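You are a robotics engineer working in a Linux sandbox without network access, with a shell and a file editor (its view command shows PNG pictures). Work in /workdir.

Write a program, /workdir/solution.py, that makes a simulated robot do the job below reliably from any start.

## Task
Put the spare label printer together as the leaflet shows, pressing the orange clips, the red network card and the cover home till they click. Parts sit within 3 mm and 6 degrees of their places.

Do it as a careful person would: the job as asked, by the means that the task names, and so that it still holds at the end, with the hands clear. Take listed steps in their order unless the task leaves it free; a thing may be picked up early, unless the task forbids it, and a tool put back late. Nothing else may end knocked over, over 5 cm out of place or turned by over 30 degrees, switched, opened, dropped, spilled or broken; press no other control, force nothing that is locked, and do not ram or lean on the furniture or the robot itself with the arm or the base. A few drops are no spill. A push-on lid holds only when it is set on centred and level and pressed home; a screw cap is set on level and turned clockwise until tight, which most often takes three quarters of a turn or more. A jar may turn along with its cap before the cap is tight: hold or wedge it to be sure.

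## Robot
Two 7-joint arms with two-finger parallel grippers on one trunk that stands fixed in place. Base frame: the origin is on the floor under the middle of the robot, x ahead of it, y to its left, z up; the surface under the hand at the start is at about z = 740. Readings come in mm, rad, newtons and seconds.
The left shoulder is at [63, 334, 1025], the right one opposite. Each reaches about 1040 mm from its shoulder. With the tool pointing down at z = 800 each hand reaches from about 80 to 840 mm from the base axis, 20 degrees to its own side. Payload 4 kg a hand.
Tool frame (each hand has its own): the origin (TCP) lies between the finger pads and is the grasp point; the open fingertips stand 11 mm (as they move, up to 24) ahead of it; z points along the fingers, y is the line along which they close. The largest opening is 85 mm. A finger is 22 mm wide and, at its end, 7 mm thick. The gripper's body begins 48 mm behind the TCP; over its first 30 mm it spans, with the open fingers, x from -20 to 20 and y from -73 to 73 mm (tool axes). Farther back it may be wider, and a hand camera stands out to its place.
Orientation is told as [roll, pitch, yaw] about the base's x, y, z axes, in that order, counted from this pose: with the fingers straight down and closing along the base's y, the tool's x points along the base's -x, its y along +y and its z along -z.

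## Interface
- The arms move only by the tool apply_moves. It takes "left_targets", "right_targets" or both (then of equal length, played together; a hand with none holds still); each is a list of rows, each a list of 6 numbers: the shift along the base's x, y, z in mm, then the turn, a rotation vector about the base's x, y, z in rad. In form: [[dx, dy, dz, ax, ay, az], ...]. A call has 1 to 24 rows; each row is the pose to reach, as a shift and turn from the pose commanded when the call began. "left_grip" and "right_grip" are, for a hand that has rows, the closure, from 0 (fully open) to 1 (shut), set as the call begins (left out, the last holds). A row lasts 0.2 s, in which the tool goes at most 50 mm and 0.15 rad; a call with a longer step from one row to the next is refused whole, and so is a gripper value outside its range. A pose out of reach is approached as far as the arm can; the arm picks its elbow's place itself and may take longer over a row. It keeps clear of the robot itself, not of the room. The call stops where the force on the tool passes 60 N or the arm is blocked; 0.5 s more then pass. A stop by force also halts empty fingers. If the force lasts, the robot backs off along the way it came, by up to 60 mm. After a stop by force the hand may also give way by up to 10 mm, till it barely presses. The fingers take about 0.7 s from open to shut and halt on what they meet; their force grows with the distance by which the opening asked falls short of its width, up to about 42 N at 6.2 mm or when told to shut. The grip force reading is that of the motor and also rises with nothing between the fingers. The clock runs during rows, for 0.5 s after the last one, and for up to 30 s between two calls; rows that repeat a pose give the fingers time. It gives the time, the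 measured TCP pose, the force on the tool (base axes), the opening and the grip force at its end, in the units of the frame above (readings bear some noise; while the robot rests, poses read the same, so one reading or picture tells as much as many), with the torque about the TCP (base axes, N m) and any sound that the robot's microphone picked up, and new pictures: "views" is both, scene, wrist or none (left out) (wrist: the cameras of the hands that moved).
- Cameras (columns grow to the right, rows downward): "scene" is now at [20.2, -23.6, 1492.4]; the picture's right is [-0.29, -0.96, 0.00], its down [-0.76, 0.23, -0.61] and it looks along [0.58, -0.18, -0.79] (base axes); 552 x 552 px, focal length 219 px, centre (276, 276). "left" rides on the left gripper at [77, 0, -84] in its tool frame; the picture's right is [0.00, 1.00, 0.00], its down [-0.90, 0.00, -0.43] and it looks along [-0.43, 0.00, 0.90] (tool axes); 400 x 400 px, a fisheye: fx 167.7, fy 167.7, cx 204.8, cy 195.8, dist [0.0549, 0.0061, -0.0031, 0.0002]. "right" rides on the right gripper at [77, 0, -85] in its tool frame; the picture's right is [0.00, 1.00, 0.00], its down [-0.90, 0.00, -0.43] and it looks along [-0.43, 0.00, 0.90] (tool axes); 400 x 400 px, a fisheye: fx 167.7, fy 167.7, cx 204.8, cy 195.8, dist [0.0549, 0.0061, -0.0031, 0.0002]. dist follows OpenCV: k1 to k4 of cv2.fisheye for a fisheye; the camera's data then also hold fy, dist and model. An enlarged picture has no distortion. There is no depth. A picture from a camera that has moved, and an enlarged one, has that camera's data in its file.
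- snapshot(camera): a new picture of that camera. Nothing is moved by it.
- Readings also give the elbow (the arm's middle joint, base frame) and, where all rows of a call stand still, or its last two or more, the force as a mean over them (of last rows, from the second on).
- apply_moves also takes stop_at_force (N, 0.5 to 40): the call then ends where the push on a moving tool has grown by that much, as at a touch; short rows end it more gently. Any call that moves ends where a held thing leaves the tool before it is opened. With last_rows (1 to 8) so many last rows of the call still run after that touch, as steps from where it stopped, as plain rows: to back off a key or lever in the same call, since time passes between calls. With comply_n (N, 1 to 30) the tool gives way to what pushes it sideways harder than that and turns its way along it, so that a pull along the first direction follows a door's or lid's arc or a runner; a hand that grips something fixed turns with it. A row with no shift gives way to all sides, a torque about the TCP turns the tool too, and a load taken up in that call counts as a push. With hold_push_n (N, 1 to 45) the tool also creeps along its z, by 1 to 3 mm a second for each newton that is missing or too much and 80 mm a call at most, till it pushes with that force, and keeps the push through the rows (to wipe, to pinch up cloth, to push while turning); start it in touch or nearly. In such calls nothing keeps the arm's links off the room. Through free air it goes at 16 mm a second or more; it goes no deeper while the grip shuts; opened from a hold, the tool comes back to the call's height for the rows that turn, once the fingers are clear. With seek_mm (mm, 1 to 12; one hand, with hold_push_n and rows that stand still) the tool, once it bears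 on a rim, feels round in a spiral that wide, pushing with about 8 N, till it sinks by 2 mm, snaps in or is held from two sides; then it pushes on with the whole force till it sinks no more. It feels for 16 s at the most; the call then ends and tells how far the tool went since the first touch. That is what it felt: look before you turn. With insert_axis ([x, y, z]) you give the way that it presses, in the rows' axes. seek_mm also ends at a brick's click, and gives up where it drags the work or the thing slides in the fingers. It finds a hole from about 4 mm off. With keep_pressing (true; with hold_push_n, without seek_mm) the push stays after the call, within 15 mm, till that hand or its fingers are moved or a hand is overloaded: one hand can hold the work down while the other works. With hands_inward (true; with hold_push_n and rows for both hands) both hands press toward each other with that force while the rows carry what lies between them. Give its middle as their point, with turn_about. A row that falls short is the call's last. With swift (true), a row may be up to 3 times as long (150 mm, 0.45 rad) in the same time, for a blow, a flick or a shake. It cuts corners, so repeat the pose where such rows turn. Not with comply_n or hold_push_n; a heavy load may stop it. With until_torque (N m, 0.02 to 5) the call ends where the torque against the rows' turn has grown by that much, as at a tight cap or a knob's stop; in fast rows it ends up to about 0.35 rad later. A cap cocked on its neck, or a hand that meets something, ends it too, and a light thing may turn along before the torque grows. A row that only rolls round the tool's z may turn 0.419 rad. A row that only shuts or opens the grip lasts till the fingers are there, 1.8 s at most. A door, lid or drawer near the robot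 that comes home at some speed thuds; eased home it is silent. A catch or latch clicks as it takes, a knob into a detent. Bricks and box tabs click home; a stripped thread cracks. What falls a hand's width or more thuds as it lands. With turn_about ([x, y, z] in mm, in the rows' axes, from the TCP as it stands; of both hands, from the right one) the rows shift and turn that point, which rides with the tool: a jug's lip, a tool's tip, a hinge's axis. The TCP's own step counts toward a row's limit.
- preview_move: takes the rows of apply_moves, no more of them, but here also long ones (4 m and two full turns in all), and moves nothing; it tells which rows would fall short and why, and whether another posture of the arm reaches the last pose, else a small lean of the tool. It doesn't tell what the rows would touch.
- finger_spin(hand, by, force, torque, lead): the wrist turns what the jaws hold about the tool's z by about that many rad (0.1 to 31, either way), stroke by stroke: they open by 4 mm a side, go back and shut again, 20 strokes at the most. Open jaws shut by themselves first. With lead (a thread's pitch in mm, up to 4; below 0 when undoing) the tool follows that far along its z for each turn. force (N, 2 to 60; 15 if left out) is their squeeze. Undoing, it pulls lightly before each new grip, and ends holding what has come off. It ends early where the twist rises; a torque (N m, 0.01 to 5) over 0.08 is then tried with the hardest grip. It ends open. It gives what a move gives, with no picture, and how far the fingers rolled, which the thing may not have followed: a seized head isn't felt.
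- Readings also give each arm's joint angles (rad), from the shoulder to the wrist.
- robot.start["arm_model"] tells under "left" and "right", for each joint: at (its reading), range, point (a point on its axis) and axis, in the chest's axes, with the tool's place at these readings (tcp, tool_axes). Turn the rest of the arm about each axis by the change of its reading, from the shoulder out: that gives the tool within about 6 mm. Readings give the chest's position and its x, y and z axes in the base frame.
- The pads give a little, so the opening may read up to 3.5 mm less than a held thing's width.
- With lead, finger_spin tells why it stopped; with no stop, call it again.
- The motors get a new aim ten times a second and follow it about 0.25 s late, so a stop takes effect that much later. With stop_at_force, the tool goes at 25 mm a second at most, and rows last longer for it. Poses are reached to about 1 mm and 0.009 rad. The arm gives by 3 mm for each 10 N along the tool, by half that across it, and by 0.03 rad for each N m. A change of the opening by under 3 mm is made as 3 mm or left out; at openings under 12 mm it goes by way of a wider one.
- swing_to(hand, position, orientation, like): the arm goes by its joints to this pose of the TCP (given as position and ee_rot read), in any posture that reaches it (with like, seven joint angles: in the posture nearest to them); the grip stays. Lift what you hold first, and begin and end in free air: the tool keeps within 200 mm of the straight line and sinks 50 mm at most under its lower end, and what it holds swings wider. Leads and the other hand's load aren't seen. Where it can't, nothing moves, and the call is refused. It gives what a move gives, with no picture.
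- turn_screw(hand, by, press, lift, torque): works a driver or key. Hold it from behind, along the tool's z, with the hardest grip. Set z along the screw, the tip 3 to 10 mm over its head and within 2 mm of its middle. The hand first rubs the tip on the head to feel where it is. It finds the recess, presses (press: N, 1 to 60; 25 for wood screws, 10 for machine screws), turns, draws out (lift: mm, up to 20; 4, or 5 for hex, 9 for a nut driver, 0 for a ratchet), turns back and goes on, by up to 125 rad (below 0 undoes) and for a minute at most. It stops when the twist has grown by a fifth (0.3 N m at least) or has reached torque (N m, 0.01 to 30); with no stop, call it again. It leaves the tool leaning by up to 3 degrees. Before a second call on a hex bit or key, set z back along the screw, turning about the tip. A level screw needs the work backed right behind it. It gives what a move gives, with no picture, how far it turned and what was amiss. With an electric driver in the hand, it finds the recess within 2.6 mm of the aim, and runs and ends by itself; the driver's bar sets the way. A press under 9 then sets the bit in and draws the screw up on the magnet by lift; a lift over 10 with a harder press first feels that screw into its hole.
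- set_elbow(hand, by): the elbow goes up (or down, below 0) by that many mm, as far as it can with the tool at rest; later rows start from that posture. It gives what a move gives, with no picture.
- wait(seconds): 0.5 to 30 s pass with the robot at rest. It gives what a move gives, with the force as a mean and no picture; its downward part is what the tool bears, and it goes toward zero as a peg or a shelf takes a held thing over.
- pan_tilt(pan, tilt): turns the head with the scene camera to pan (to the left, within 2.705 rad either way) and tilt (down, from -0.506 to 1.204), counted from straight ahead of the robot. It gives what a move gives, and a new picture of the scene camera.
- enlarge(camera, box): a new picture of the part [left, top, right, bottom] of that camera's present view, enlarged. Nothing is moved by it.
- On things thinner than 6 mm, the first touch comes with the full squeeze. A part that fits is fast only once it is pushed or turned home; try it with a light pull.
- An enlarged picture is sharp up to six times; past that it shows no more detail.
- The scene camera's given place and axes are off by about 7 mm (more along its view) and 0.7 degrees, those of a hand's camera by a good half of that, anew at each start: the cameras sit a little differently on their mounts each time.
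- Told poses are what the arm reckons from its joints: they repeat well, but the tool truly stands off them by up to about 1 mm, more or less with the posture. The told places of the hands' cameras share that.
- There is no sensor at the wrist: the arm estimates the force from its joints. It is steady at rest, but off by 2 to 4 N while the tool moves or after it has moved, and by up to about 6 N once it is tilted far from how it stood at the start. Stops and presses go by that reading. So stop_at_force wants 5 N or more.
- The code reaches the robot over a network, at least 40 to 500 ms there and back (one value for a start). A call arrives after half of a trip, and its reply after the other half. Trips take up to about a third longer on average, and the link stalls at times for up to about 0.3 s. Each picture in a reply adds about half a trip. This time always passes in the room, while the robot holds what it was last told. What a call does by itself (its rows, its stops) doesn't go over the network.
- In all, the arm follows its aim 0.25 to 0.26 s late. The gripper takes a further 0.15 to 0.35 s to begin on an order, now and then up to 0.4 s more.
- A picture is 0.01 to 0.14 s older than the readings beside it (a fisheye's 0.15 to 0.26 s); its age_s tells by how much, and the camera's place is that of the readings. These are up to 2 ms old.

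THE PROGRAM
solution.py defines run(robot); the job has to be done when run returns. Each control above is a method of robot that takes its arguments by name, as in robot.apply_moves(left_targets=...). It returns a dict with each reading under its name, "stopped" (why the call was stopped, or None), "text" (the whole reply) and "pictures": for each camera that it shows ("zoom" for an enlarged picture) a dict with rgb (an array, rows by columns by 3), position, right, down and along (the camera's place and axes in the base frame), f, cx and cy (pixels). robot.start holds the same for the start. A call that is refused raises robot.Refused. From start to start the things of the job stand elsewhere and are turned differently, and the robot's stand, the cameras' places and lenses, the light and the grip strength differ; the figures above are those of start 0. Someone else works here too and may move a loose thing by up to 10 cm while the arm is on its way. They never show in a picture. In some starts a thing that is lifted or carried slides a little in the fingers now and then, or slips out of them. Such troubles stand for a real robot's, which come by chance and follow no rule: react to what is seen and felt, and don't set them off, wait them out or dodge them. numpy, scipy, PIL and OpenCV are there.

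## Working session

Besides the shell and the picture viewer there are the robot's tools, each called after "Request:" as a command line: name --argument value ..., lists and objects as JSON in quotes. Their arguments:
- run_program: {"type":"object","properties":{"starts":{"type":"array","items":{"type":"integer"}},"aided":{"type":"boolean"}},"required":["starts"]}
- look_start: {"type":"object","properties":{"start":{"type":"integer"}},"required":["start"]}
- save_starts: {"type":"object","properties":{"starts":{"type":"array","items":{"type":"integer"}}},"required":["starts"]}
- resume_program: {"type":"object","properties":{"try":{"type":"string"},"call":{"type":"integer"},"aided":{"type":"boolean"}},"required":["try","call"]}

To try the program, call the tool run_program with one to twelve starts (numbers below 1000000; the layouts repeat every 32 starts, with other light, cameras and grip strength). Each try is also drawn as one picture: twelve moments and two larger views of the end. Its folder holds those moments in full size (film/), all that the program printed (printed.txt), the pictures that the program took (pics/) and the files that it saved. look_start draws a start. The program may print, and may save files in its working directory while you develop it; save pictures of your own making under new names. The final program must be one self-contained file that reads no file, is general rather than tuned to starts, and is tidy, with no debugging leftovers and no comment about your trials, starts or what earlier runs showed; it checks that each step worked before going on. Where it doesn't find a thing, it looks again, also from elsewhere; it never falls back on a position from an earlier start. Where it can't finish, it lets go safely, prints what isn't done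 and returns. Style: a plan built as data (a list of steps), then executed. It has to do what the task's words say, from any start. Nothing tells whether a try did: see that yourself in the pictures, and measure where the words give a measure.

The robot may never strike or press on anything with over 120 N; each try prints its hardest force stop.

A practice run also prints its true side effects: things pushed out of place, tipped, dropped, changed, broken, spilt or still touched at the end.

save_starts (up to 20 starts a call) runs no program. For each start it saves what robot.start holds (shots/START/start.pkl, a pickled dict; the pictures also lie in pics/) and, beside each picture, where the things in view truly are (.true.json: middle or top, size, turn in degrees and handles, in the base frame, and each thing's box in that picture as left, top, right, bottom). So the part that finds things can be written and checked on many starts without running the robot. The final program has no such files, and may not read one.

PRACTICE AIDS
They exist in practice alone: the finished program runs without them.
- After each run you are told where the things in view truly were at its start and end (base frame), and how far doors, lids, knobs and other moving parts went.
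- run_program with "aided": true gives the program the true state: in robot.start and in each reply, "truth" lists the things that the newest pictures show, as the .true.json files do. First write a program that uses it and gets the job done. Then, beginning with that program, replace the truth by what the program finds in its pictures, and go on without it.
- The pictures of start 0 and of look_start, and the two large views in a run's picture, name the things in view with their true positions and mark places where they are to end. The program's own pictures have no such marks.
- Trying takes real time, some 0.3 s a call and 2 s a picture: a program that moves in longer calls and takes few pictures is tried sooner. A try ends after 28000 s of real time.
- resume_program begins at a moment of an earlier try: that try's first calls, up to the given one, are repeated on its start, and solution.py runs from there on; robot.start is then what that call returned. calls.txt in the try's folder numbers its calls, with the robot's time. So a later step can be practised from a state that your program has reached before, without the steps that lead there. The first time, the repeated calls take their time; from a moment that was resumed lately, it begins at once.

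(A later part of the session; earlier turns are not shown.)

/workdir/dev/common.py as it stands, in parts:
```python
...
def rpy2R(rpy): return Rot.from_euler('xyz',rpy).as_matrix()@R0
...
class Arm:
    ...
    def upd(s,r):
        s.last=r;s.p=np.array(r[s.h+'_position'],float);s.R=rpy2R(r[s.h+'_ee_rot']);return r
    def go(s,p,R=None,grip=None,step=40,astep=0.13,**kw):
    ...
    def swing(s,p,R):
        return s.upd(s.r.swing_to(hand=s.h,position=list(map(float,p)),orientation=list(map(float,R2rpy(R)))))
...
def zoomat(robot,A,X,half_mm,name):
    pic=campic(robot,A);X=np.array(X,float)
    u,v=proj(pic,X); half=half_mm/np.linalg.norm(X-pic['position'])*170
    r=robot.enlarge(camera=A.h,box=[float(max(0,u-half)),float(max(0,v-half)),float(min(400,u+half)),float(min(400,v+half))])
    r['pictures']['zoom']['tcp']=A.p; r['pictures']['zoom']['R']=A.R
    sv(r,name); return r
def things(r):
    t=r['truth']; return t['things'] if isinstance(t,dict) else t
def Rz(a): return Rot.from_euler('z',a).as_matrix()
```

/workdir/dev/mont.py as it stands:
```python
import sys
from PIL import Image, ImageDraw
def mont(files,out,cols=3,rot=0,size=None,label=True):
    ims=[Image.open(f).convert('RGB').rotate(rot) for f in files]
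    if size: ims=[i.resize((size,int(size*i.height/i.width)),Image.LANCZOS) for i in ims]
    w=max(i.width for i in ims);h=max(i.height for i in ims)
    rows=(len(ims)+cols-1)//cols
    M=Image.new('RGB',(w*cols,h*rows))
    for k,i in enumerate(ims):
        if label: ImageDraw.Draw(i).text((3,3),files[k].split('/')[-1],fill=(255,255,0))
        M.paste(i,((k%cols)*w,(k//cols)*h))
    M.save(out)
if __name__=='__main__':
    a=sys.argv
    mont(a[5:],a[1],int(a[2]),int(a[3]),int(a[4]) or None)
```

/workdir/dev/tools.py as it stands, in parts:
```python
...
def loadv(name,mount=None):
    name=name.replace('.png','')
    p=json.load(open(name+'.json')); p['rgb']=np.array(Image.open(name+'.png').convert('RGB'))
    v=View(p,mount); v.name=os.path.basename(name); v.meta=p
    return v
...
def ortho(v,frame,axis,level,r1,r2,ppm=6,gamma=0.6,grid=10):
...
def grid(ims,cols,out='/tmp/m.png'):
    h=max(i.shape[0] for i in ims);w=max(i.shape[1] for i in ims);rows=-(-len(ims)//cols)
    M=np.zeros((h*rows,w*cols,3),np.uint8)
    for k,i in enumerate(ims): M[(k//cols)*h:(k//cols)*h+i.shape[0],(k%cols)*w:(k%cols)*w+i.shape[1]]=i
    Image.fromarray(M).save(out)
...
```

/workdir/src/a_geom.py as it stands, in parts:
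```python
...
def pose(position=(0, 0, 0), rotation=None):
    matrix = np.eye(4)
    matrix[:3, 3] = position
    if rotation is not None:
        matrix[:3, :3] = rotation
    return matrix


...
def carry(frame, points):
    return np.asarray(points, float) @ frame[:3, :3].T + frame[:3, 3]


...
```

View /tmp/m.png

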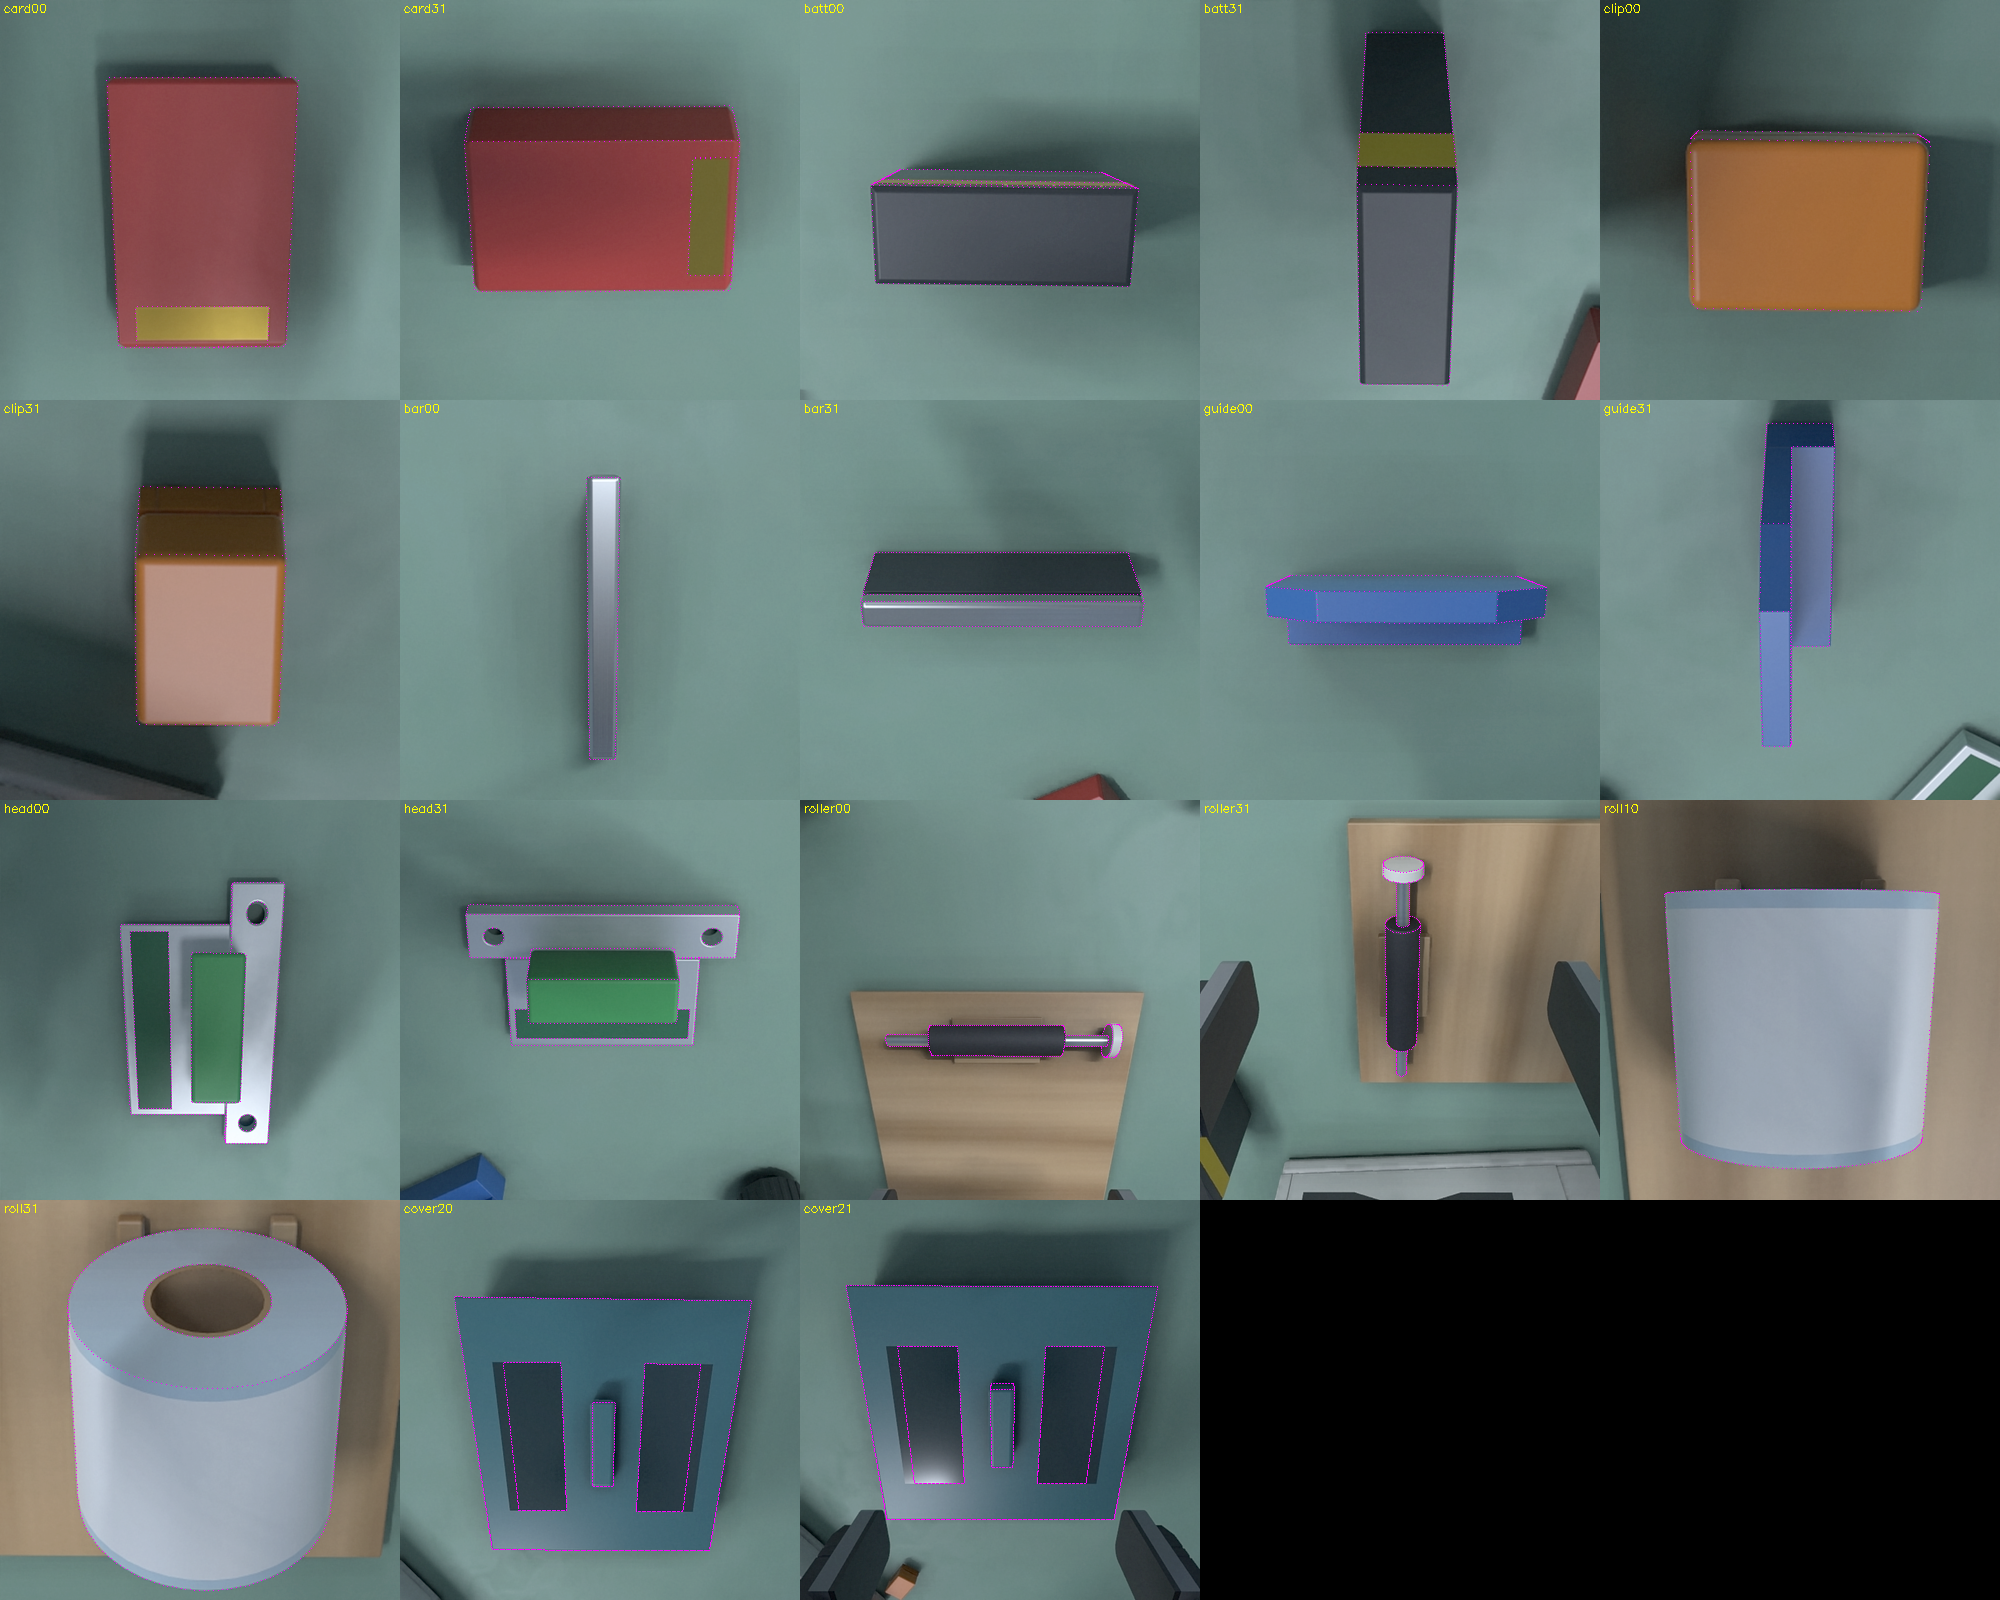

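```bash
cd /workdir; cat > dev/e5.py <<'EOF'
def run(robot):
    A=Arm(robot,'right');L=Arm(robot,'left')
    T={}
    for t in things(robot.start): T.setdefault(t['name'],t)
    # left camera looks toward -y, horizontally
    RL=rpy2R([-np.pi/2,0,0])@Rot.from_euler('y',0.0).as_matrix()
    RL=Rot.from_euler('x',-np.pi/2).as_matrix()@rpy2R([0,0,-np.pi/2])
    print(RL)
    L.swing([450,60,1000],RL); print(L.last['text'])
    P=np.array([450,-300,1000.])
    for i,(yaw,grip) in enumerate(((np.pi/2,0),(np.pi/2,0.35),(np.pi/2,0.8),(0,0.8))):
        A.swing(P,rpy2R([0,0,yaw])); A.go(P,grip=grip); r=A.upd(robot.wait(seconds=1.5))
        L.upd(r)
        r=zoomat(robot,L,P+[0,0,50],120,f'g{i}');  
        json.dump(dict(p=A.p.tolist(),R=A.R.tolist(),o=A.last['right_opening']),open(f'g{i}_r.json','w'))
        if i==3: zoomat(robot,L,P+[0,0,150],220,f'g{i}w')
        zoomat(robot,A,P,60,f'own{i}')
    for nm,key,dz,ya in (('clip','bearing clip',6,np.pi/2),('card','network card',2,0),('head','print head',10,0),('cover','spare printer cover',50,0)):
        t=T[key]; c=np.array(t['centre']); c[2]=740+dz+23
        if nm=='head': c+=Rz(np.radians(t['yaw']))@[0,5,0]
        yaw=(np.radians(t['yaw'])+ya+np.pi/2)%np.pi-np.pi/2
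        R=rpy2R([0,0,yaw]); A.swing(c+[0,0,120],R); A.go(c+[0,0,120],R,grip=0.3); A.go(c+[0,0,20],R);A.go(c,R,step=10); A.go(c,R,grip=1.0); r=A.upd(robot.wait(seconds=1)); print(nm,r['text'])
        A.go(c+[0,0,150],R); zoomat(robot,A,A.p+[0,0,-15],45 if nm!='cover' else 90,f'held_{nm}')
        Q=P+[0,100 if nm!='cover' else 0,0]
        A.swing(Q,rpy2R([0,0,0])); A.go(Q,rpy2R([0.9,0,0])); A.upd(robot.wait(seconds=1))
        zoomat(robot,L,A.p+A.R@[0,0,22 if nm!='cover' else 45],dict(clip=25,card=40,head=55,cover=130)[nm],f'under_{nm}')
        A.go(Q,rpy2R([0,0,0])); 
        if nm=='cover':
            for k,y in enumerate((0,np.pi/2,3.1,-np.pi/2)):
                A.swing(Q,rpy2R([0,0,y])); zoomat(robot,L,A.p+[0,0,-45],120,f'side{k}')
        A.swing(c+[0,0,120],R); A.go(c+[0,0,20],R);A.go(c,R,step=5);A.go(c,R,grip=0.3);robot.wait(seconds=1);A.go(c+[0,0,150],R)
EOF
cat dev/common.py dev/e5.py > solution.py
```

```text
(no output)
```

Request:
run_program --starts '[10]' --aided true

```text
start 10: the program crashed; ended at 68 s after 42 calls; force stops 0; side effects: none; picture: runs/009_start10/film.png
truly, at the start (base frame, mm): spare printer base middle [583.0, -340.0, 767.0], turned -93.0 degrees; platen roller middle [557.0, -140.0, 757.0], turned 20.0 degrees; print head middle [437.0, -139.0, 751.0], turned -51.0 degrees; peel bar middle [427.0, 153.0, 754.0], turned 84.0 degrees; narrow label roll middle [723.0, -83.0, 777.0], turned 20.0 degrees; roll guide middle [625.0, 75.0, 767.0], turned 7.0 degrees; roll guide middle [550.0, 96.0, 767.0], turned 132.0 degrees; battery pack middle [762.0, -327.0, 768.0], turned 179.0 degrees; bearing clip middle [412.0, -414.0, 748.0], turned 86.0 degrees; bearing clip middle [399.0, -272.0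, 748.0], turned 121.0 degrees; network card middle [417.0, 62.0, 746.0], turned -29.0 degrees; spare printer cover middle [621.0, -718.0, 771.0], turned -51.0 degrees; thumb nut middle [515.0, 178.0, 748.0], turned 90.0 degrees; thumb nut middle [573.0, 178.0, 748.0], turned 90.0 degrees; parts board middle [653.0, -108.0, 746.0], turned -70.0 degrees; thumb nut middle [515.0, 238.0, 748.0], turned 90.0 degrees
truly, at the end (base frame, mm): spare printer base middle [583.0, -340.0, 767.0], turned -93.0 degrees; platen roller middle [557.0, -140.0, 757.0], turned 20.0 degrees; print head middle [437.0, -139.0, 751.0], turned -51.0 degrees; peel bar middle [427.0, 153.0, 754.0], turned 84.0 degrees; narrow label roll middle [723.0, -83.0, 777.0], turned 20.0 degrees; roll guide middle [625.0, 75.0, 767.0], turned 7.0 degrees; roll guide middle [550.0, 96.0, 767.0], turned 132.0 degrees; battery pack middle [762.0, -327.0, 768.0], turned 179.0 degrees; bearing clip middle [411.0, -413.0, 748.0], turned 86.0 degrees; bearing clip middle [399.0, -272.0, 748.0], turned 121.0 degrees; network card middle [417.0, 62.0, 746.0], turned -29.0 degrees; spare printer cover middle [621.0, -718.0, 771.0], turned -51.0 degrees; thumb nut middle [515.0, 178.0, 748.0], turned 90.0 degrees; thumb nut middle [573.0, 178.0, 748.0], turned 90.0 degrees; thumb nut middle [515.0, 238.0, 748.0], turned 90.0 degrees; thumb nut middle [573.0, 238.0, 748.0], turned 90.0 degrees
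.1]
left_ee_rot: [2.245, -1.569, 2.469]
left_wrist_force: [-1.4, -0.1, 0.0]
left_moment: [0.2, 0.12, 0.07]
left_opening: 85.2
left_grasp_force: 0.0
left_joint angles: [-0.407, 0.911, -0.435, 2.039, -1.36, 1.279, -0.29]
left_elbow: [361.1, 466.0, 1285.0]
right_position: [443.0, -315.6, 1076.9]
right_ee_rot: [0.0, 0.0, 0.0]
right_wrist_force: [0.8, -0.5, 1.5]
right_moment: [0.12, 0.14, -0.03]
right_opening: 85.2
right_grasp_force: 0.0
right_joint angles: [-0.873, 0.583, -1.539, 1.538, 0.583, 1.581, 2.489]
right_elbow: [197.0, -510.8, 1378.9]
chest position: [0.0, 0.1, 1024.8]
chest axes: [[1.0, 0.0, 0.0], [0.0, 1.0, 0.0], [0.0, 0.0, 1.0]]
head pan, tilt: [-0.36, 1.045]
clip t: 48.5
left_position: [450.2, 59.7, 1000.1]
left_ee_rot: [2.129, -1.567, 2.585]
left_wrist_force: [-0.6, 0.9, -1.0]
left_mean force: [-0.47, 0.9, -0.98]
left_moment: [0.01, -0.04, -0.18]
left_opening: 85.2
left_grasp_force: 0.0
left_joint angles: [-0.407, 0.911, -0.435, 2.039, -1.358, 1.279, -0.29]
left_elbow: [361.1, 466.0, 1285.0]
right_position: [412.2, -413.6, 769.4]
right_ee_rot: [-0.003, -0.005, -0.059]
right_wrist_force: [1.4, 0.7, 0.4]
right_mean force: [1.43, 0.81, 0.38]
right_moment: [-0.11, 0.41, -0.03]
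right_opening: 20.1
right_grasp_force: 32.6
right_joint angles: [0.37, 0.766, 0.876, 2.164, -0.993, 0.684, -1.99]
right_elbow: [337.9, -231.0, 1324.9]
chest position: [0.0, 0.1, 1024.8]
chest axes: [[1.0, 0.0, 0.0], [0.0, 1.0, 0.0], [0.0, 0.0, 1.0]]
head pan, tilt: [-0.36, 1.045]
Traceback (most recent call last):
  File "solution.py", line 78, in run
    R=rpy2R([0,0,yaw]); A.swing(c+[0,0,120],R); A.go(c+[0,0,120],R,grip=0.3); A.go(c+[0,0,20],R);A.go(c,R,step=10); A.go(c,R,grip=1.0); r=A.upd(robot.wait(seconds=1)); print(nm,r['text'])
                        ~~~~~~~^^^^^^^^^^^^^^^
  File "solution.py", line 39, in swing
    return s.upd(s.r.swing_to(hand=s.h,position=list(map(float,p)),orientation=list(map(float,R2rpy(R)))))
                 ~~~~~~~~~~~~^^^^^^^^^^^^^^^^^^^^^^^^^^^^^^^^^^^^^^^^^^^^^^^^^^^^^^^^^^^^^^^^^^^^^^^^^^^^
Refused: it found no way there; nothing moved
```

```bash
cd /workdir; python3 - <<'EOF'
s=open('dev/e5.py').read()
s=s.replace("        t=T[key];","        L.go([450,330,1000],RL)\n        t=T[key];").replace("; print(nm,r['text'])","; print(nm,r['right_opening'],r['right_grasp_force'])").replace("; print(L.last['text'])","")
s=s.replace("        A.swing(Q,rpy2R([0,0,0])); A.go(Q,rpy2R([0.9","        A.swing(Q,rpy2R([0,0,0])); L.go([450,60,1000],RL); A.go(Q,rpy2R([0.9")
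s=s.replace("        A.swing(c+[0,0,120],R); A.go(c+[0,0,20],R);A.go(c,R,step=5)","        L.go([450,330,1000],RL); A.swing(c+[0,0,120],R); A.go(c+[0,0,20],R);A.go(c,R,step=5)")
open('dev/e5.py','w').write(s)
EOF
cat dev/common.py dev/e5.py > solution.py
```

```text
(no output)
```

Request:
run_program --starts '[10]' --aided true

```text
start 10: the program crashed; ended at 194 s after 110 calls; force stops 0; side effects: spare cover is still touched; picture: runs/010_start10/film.png
truly, at the start (base frame, mm): spare printer base middle [583.0, -340.0, 767.0], turned -93.0 degrees; platen roller middle [557.0, -140.0, 757.0], turned 20.0 degrees; print head middle [437.0, -139.0, 751.0], turned -51.0 degrees; peel bar middle [427.0, 153.0, 754.0], turned 84.0 degrees; narrow label roll middle [723.0, -83.0, 777.0], turned 20.0 degrees; roll guide middle [625.0, 75.0, 767.0], turned 7.0 degrees; roll guide middle [550.0, 96.0, 767.0], turned 132.0 degrees; battery pack middle [762.0, -327.0, 768.0], turned 179.0 degrees; bearing clip middle [412.0, -414.0, 748.0], turned 86.0 degrees; bearing clip middle [399.0, -272.0, 748.0], turned 121.0 degrees; network card middle [417.0, 62.0, 746.0], turned -29.0 degrees; spare printer cover middle [621.0, -718.0, 771.0], turned -51.0 degrees; thumb nut middle [515.0, 178.0, 748.0], turned 90.0 degrees; thumb nut middle [573.0, 178.0, 748.0], turned 90.0 degrees; parts board middle [653.0, -108.0, 746.0], turned -70.0 degrees; thumb nut middle [515.0, 238.0, 748.0], turned 90.0 degrees
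truly, at the end (base frame, mm): spare printer base middle [583.0, -340.0, 767.0], turned -93.0 degrees; platen roller middle [557.0, -140.0, 757.0], turned 20.0 degrees; print head middle [437.0, -138.0, 751.0], turned -51.0 degrees; peel bar middle [427.0, 153.0, 754.0], turned 84.0 degrees; narrow label roll middle [723.0, -83.0, 777.0], turned 20.0 degrees; roll guide middle [625.0, 75.0, 767.0], turned 7.0 degrees; roll guide middle [550.0, 96.0, 767.0], turned 132.0 degrees; battery pack middle [762.0, -327.0, 768.0], turned 179.0 degrees; bearing clip middle [413.0, -414.0, 748.0], turned 86.0 degrees; bearing clip middle [399.0, -272.0, 748.0], turned 121.0 degrees; network card middle [416.0, 62.0, 746.0], turned -29.0 degrees; spare printer cover middle [450.0, -300.0, 958.0], turned 177.0 degrees; thumb nut middle [515.0, 178.0, 748.0], turned 90.0 degrees; thumb nut middle [573.0, 178.0, 748.0], turned 90.0 degrees; thumb nut middle [515.0, 238.0, 748.0], turned 90.0 degrees; thumb nut middle [573.0, 238.0, 748.0], turned 90.0 degrees
[[-2.22044605e-16  1.00000000e+00  0.00000000e+00]
 [ 2.22044605e-16  4.93038066e-32 -1.00000000e+00]
 [-1.00000000e+00 -2.22044605e-16 -2.22044605e-16]]
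solution.py:65: UserWarning: Gimbal lock detected. Setting third angle to zero since it is not possible to uniquely determine all angles.
  L.swing([450,60,1000],RL)
clip 20.1 32.8
card 36.0 32.7
head 15.9 32.9
cover 15.9 32.4
Traceback (most recent call last):
  File "solution.py", line 87, in run
    A.swing(Q,rpy2R([0,0,y])); zoomat(robot,L,A.p+[0,0,-45],120,f'side{k}')
    ~~~~~~~^^^^^^^^^^^^^^^^^^
  File "solution.py", line 39, in swing
    return s.upd(s.r.swing_to(hand=s.h,position=list(map(float,p)),orientation=list(map(float,R2rpy(R)))))
                 ~~~~~~~~~~~~^^^^^^^^^^^^^^^^^^^^^^^^^^^^^^^^^^^^^^^^^^^^^^^^^^^^^^^^^^^^^^^^^^^^^^^^^^^^
Refused: it found no way there; nothing moved
```

```bash
cd /workdir; d=runs/010_start10; python3 dev/mont.py /tmp/m.png 5 0 0 $d/g0.png $d/g1.png $d/g2.png $d/g3.png $d/g3w.png $d/under_*.png $d/side0.png $d/held_*.png $d/side1.png; cat $d/calls.txt | head -30 | tr '\n' ';'
```

```text
1 8.8 s swing_to;2 20.5 s swing_to;3 21.3 s apply_moves;4 23.3 s wait;5 23.4 s enlarge;6 23.5 s enlarge;7 24.4 s swing_to;8 25.6 s apply_moves;9 27.6 s wait;10 27.6 s enlarge;11 27.8 s enlarge;12 28.7 s swing_to;13 30.1 s apply_moves;14 32.1 s wait;15 32.2 s enlarge;16 32.4 s enlarge;17 36.7 s swing_to;18 37.5 s apply_moves;19 39.5 s wait;20 39.6 s enlarge;21 39.8 s enlarge;22 40.0 s enlarge;23 42.0 s apply_moves;24 44.0 s swing_to;25 45.3 s apply_moves;26 46.6 s apply_moves;27 47.8 s apply_moves;28 49.1 s apply_moves;29 50.7 s wait;30 52.0 s apply_moves;
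```

View /tmp/m.png

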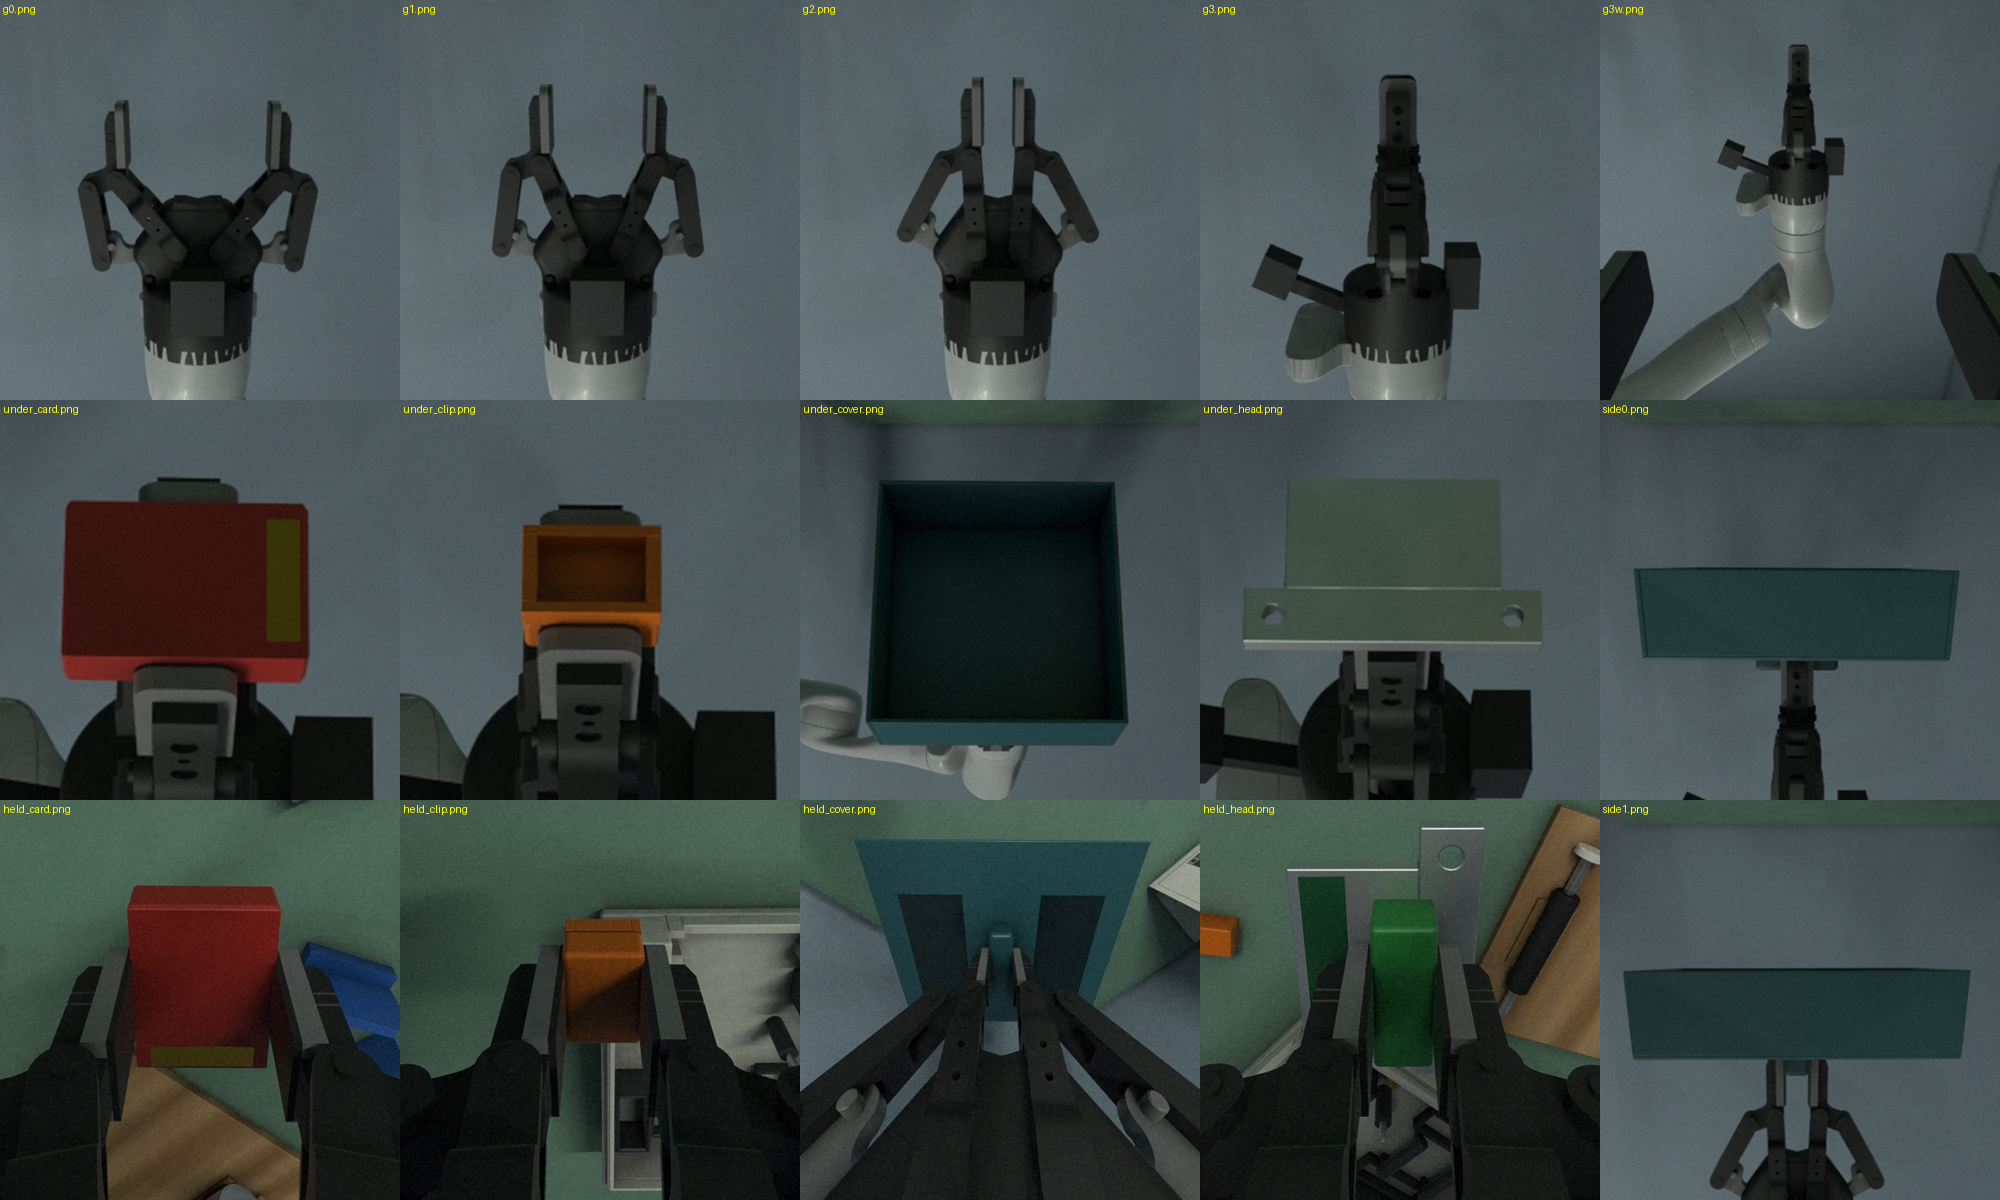

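```bash
cd /workdir; cat > /tmp/t4.py <<'EOF'
exec(open('/workdir/dev/tools.py').read())
D='runs/010_start10/'
ims=[]
for n,ax,r1,r2 in (('g0',0,(-85,85),(-130,35)),('g1',0,(-85,85),(-130,35)),('g2',0,(-85,85),(-130,35)),('g3',1,(-70,110),(-160,35))):
    v=loadv(D+n); r=json.load(open(D+n+'_r.json')); print(n,r['o'],carry(inv(pose(r['p'],np.array(r['R']))),v.eye))
    ims.append(ortho(v,pose(r['p'],np.array(r['R'])),ax,0,r1,r2,4,0.45))
grid(ims,2)
EOF
python3 /tmp/t4.py
```

```text
g0 85.2 [-443.8001741     0.80960981   76.9       ]
g1 55.2 [-443.7001741     0.80963018   76.9       ]
g2 17.1 [-443.7001741     0.80963018   76.9       ]
g3 17.1 [3.27497415e-01 4.44352092e+02 7.52127718e+01]
```

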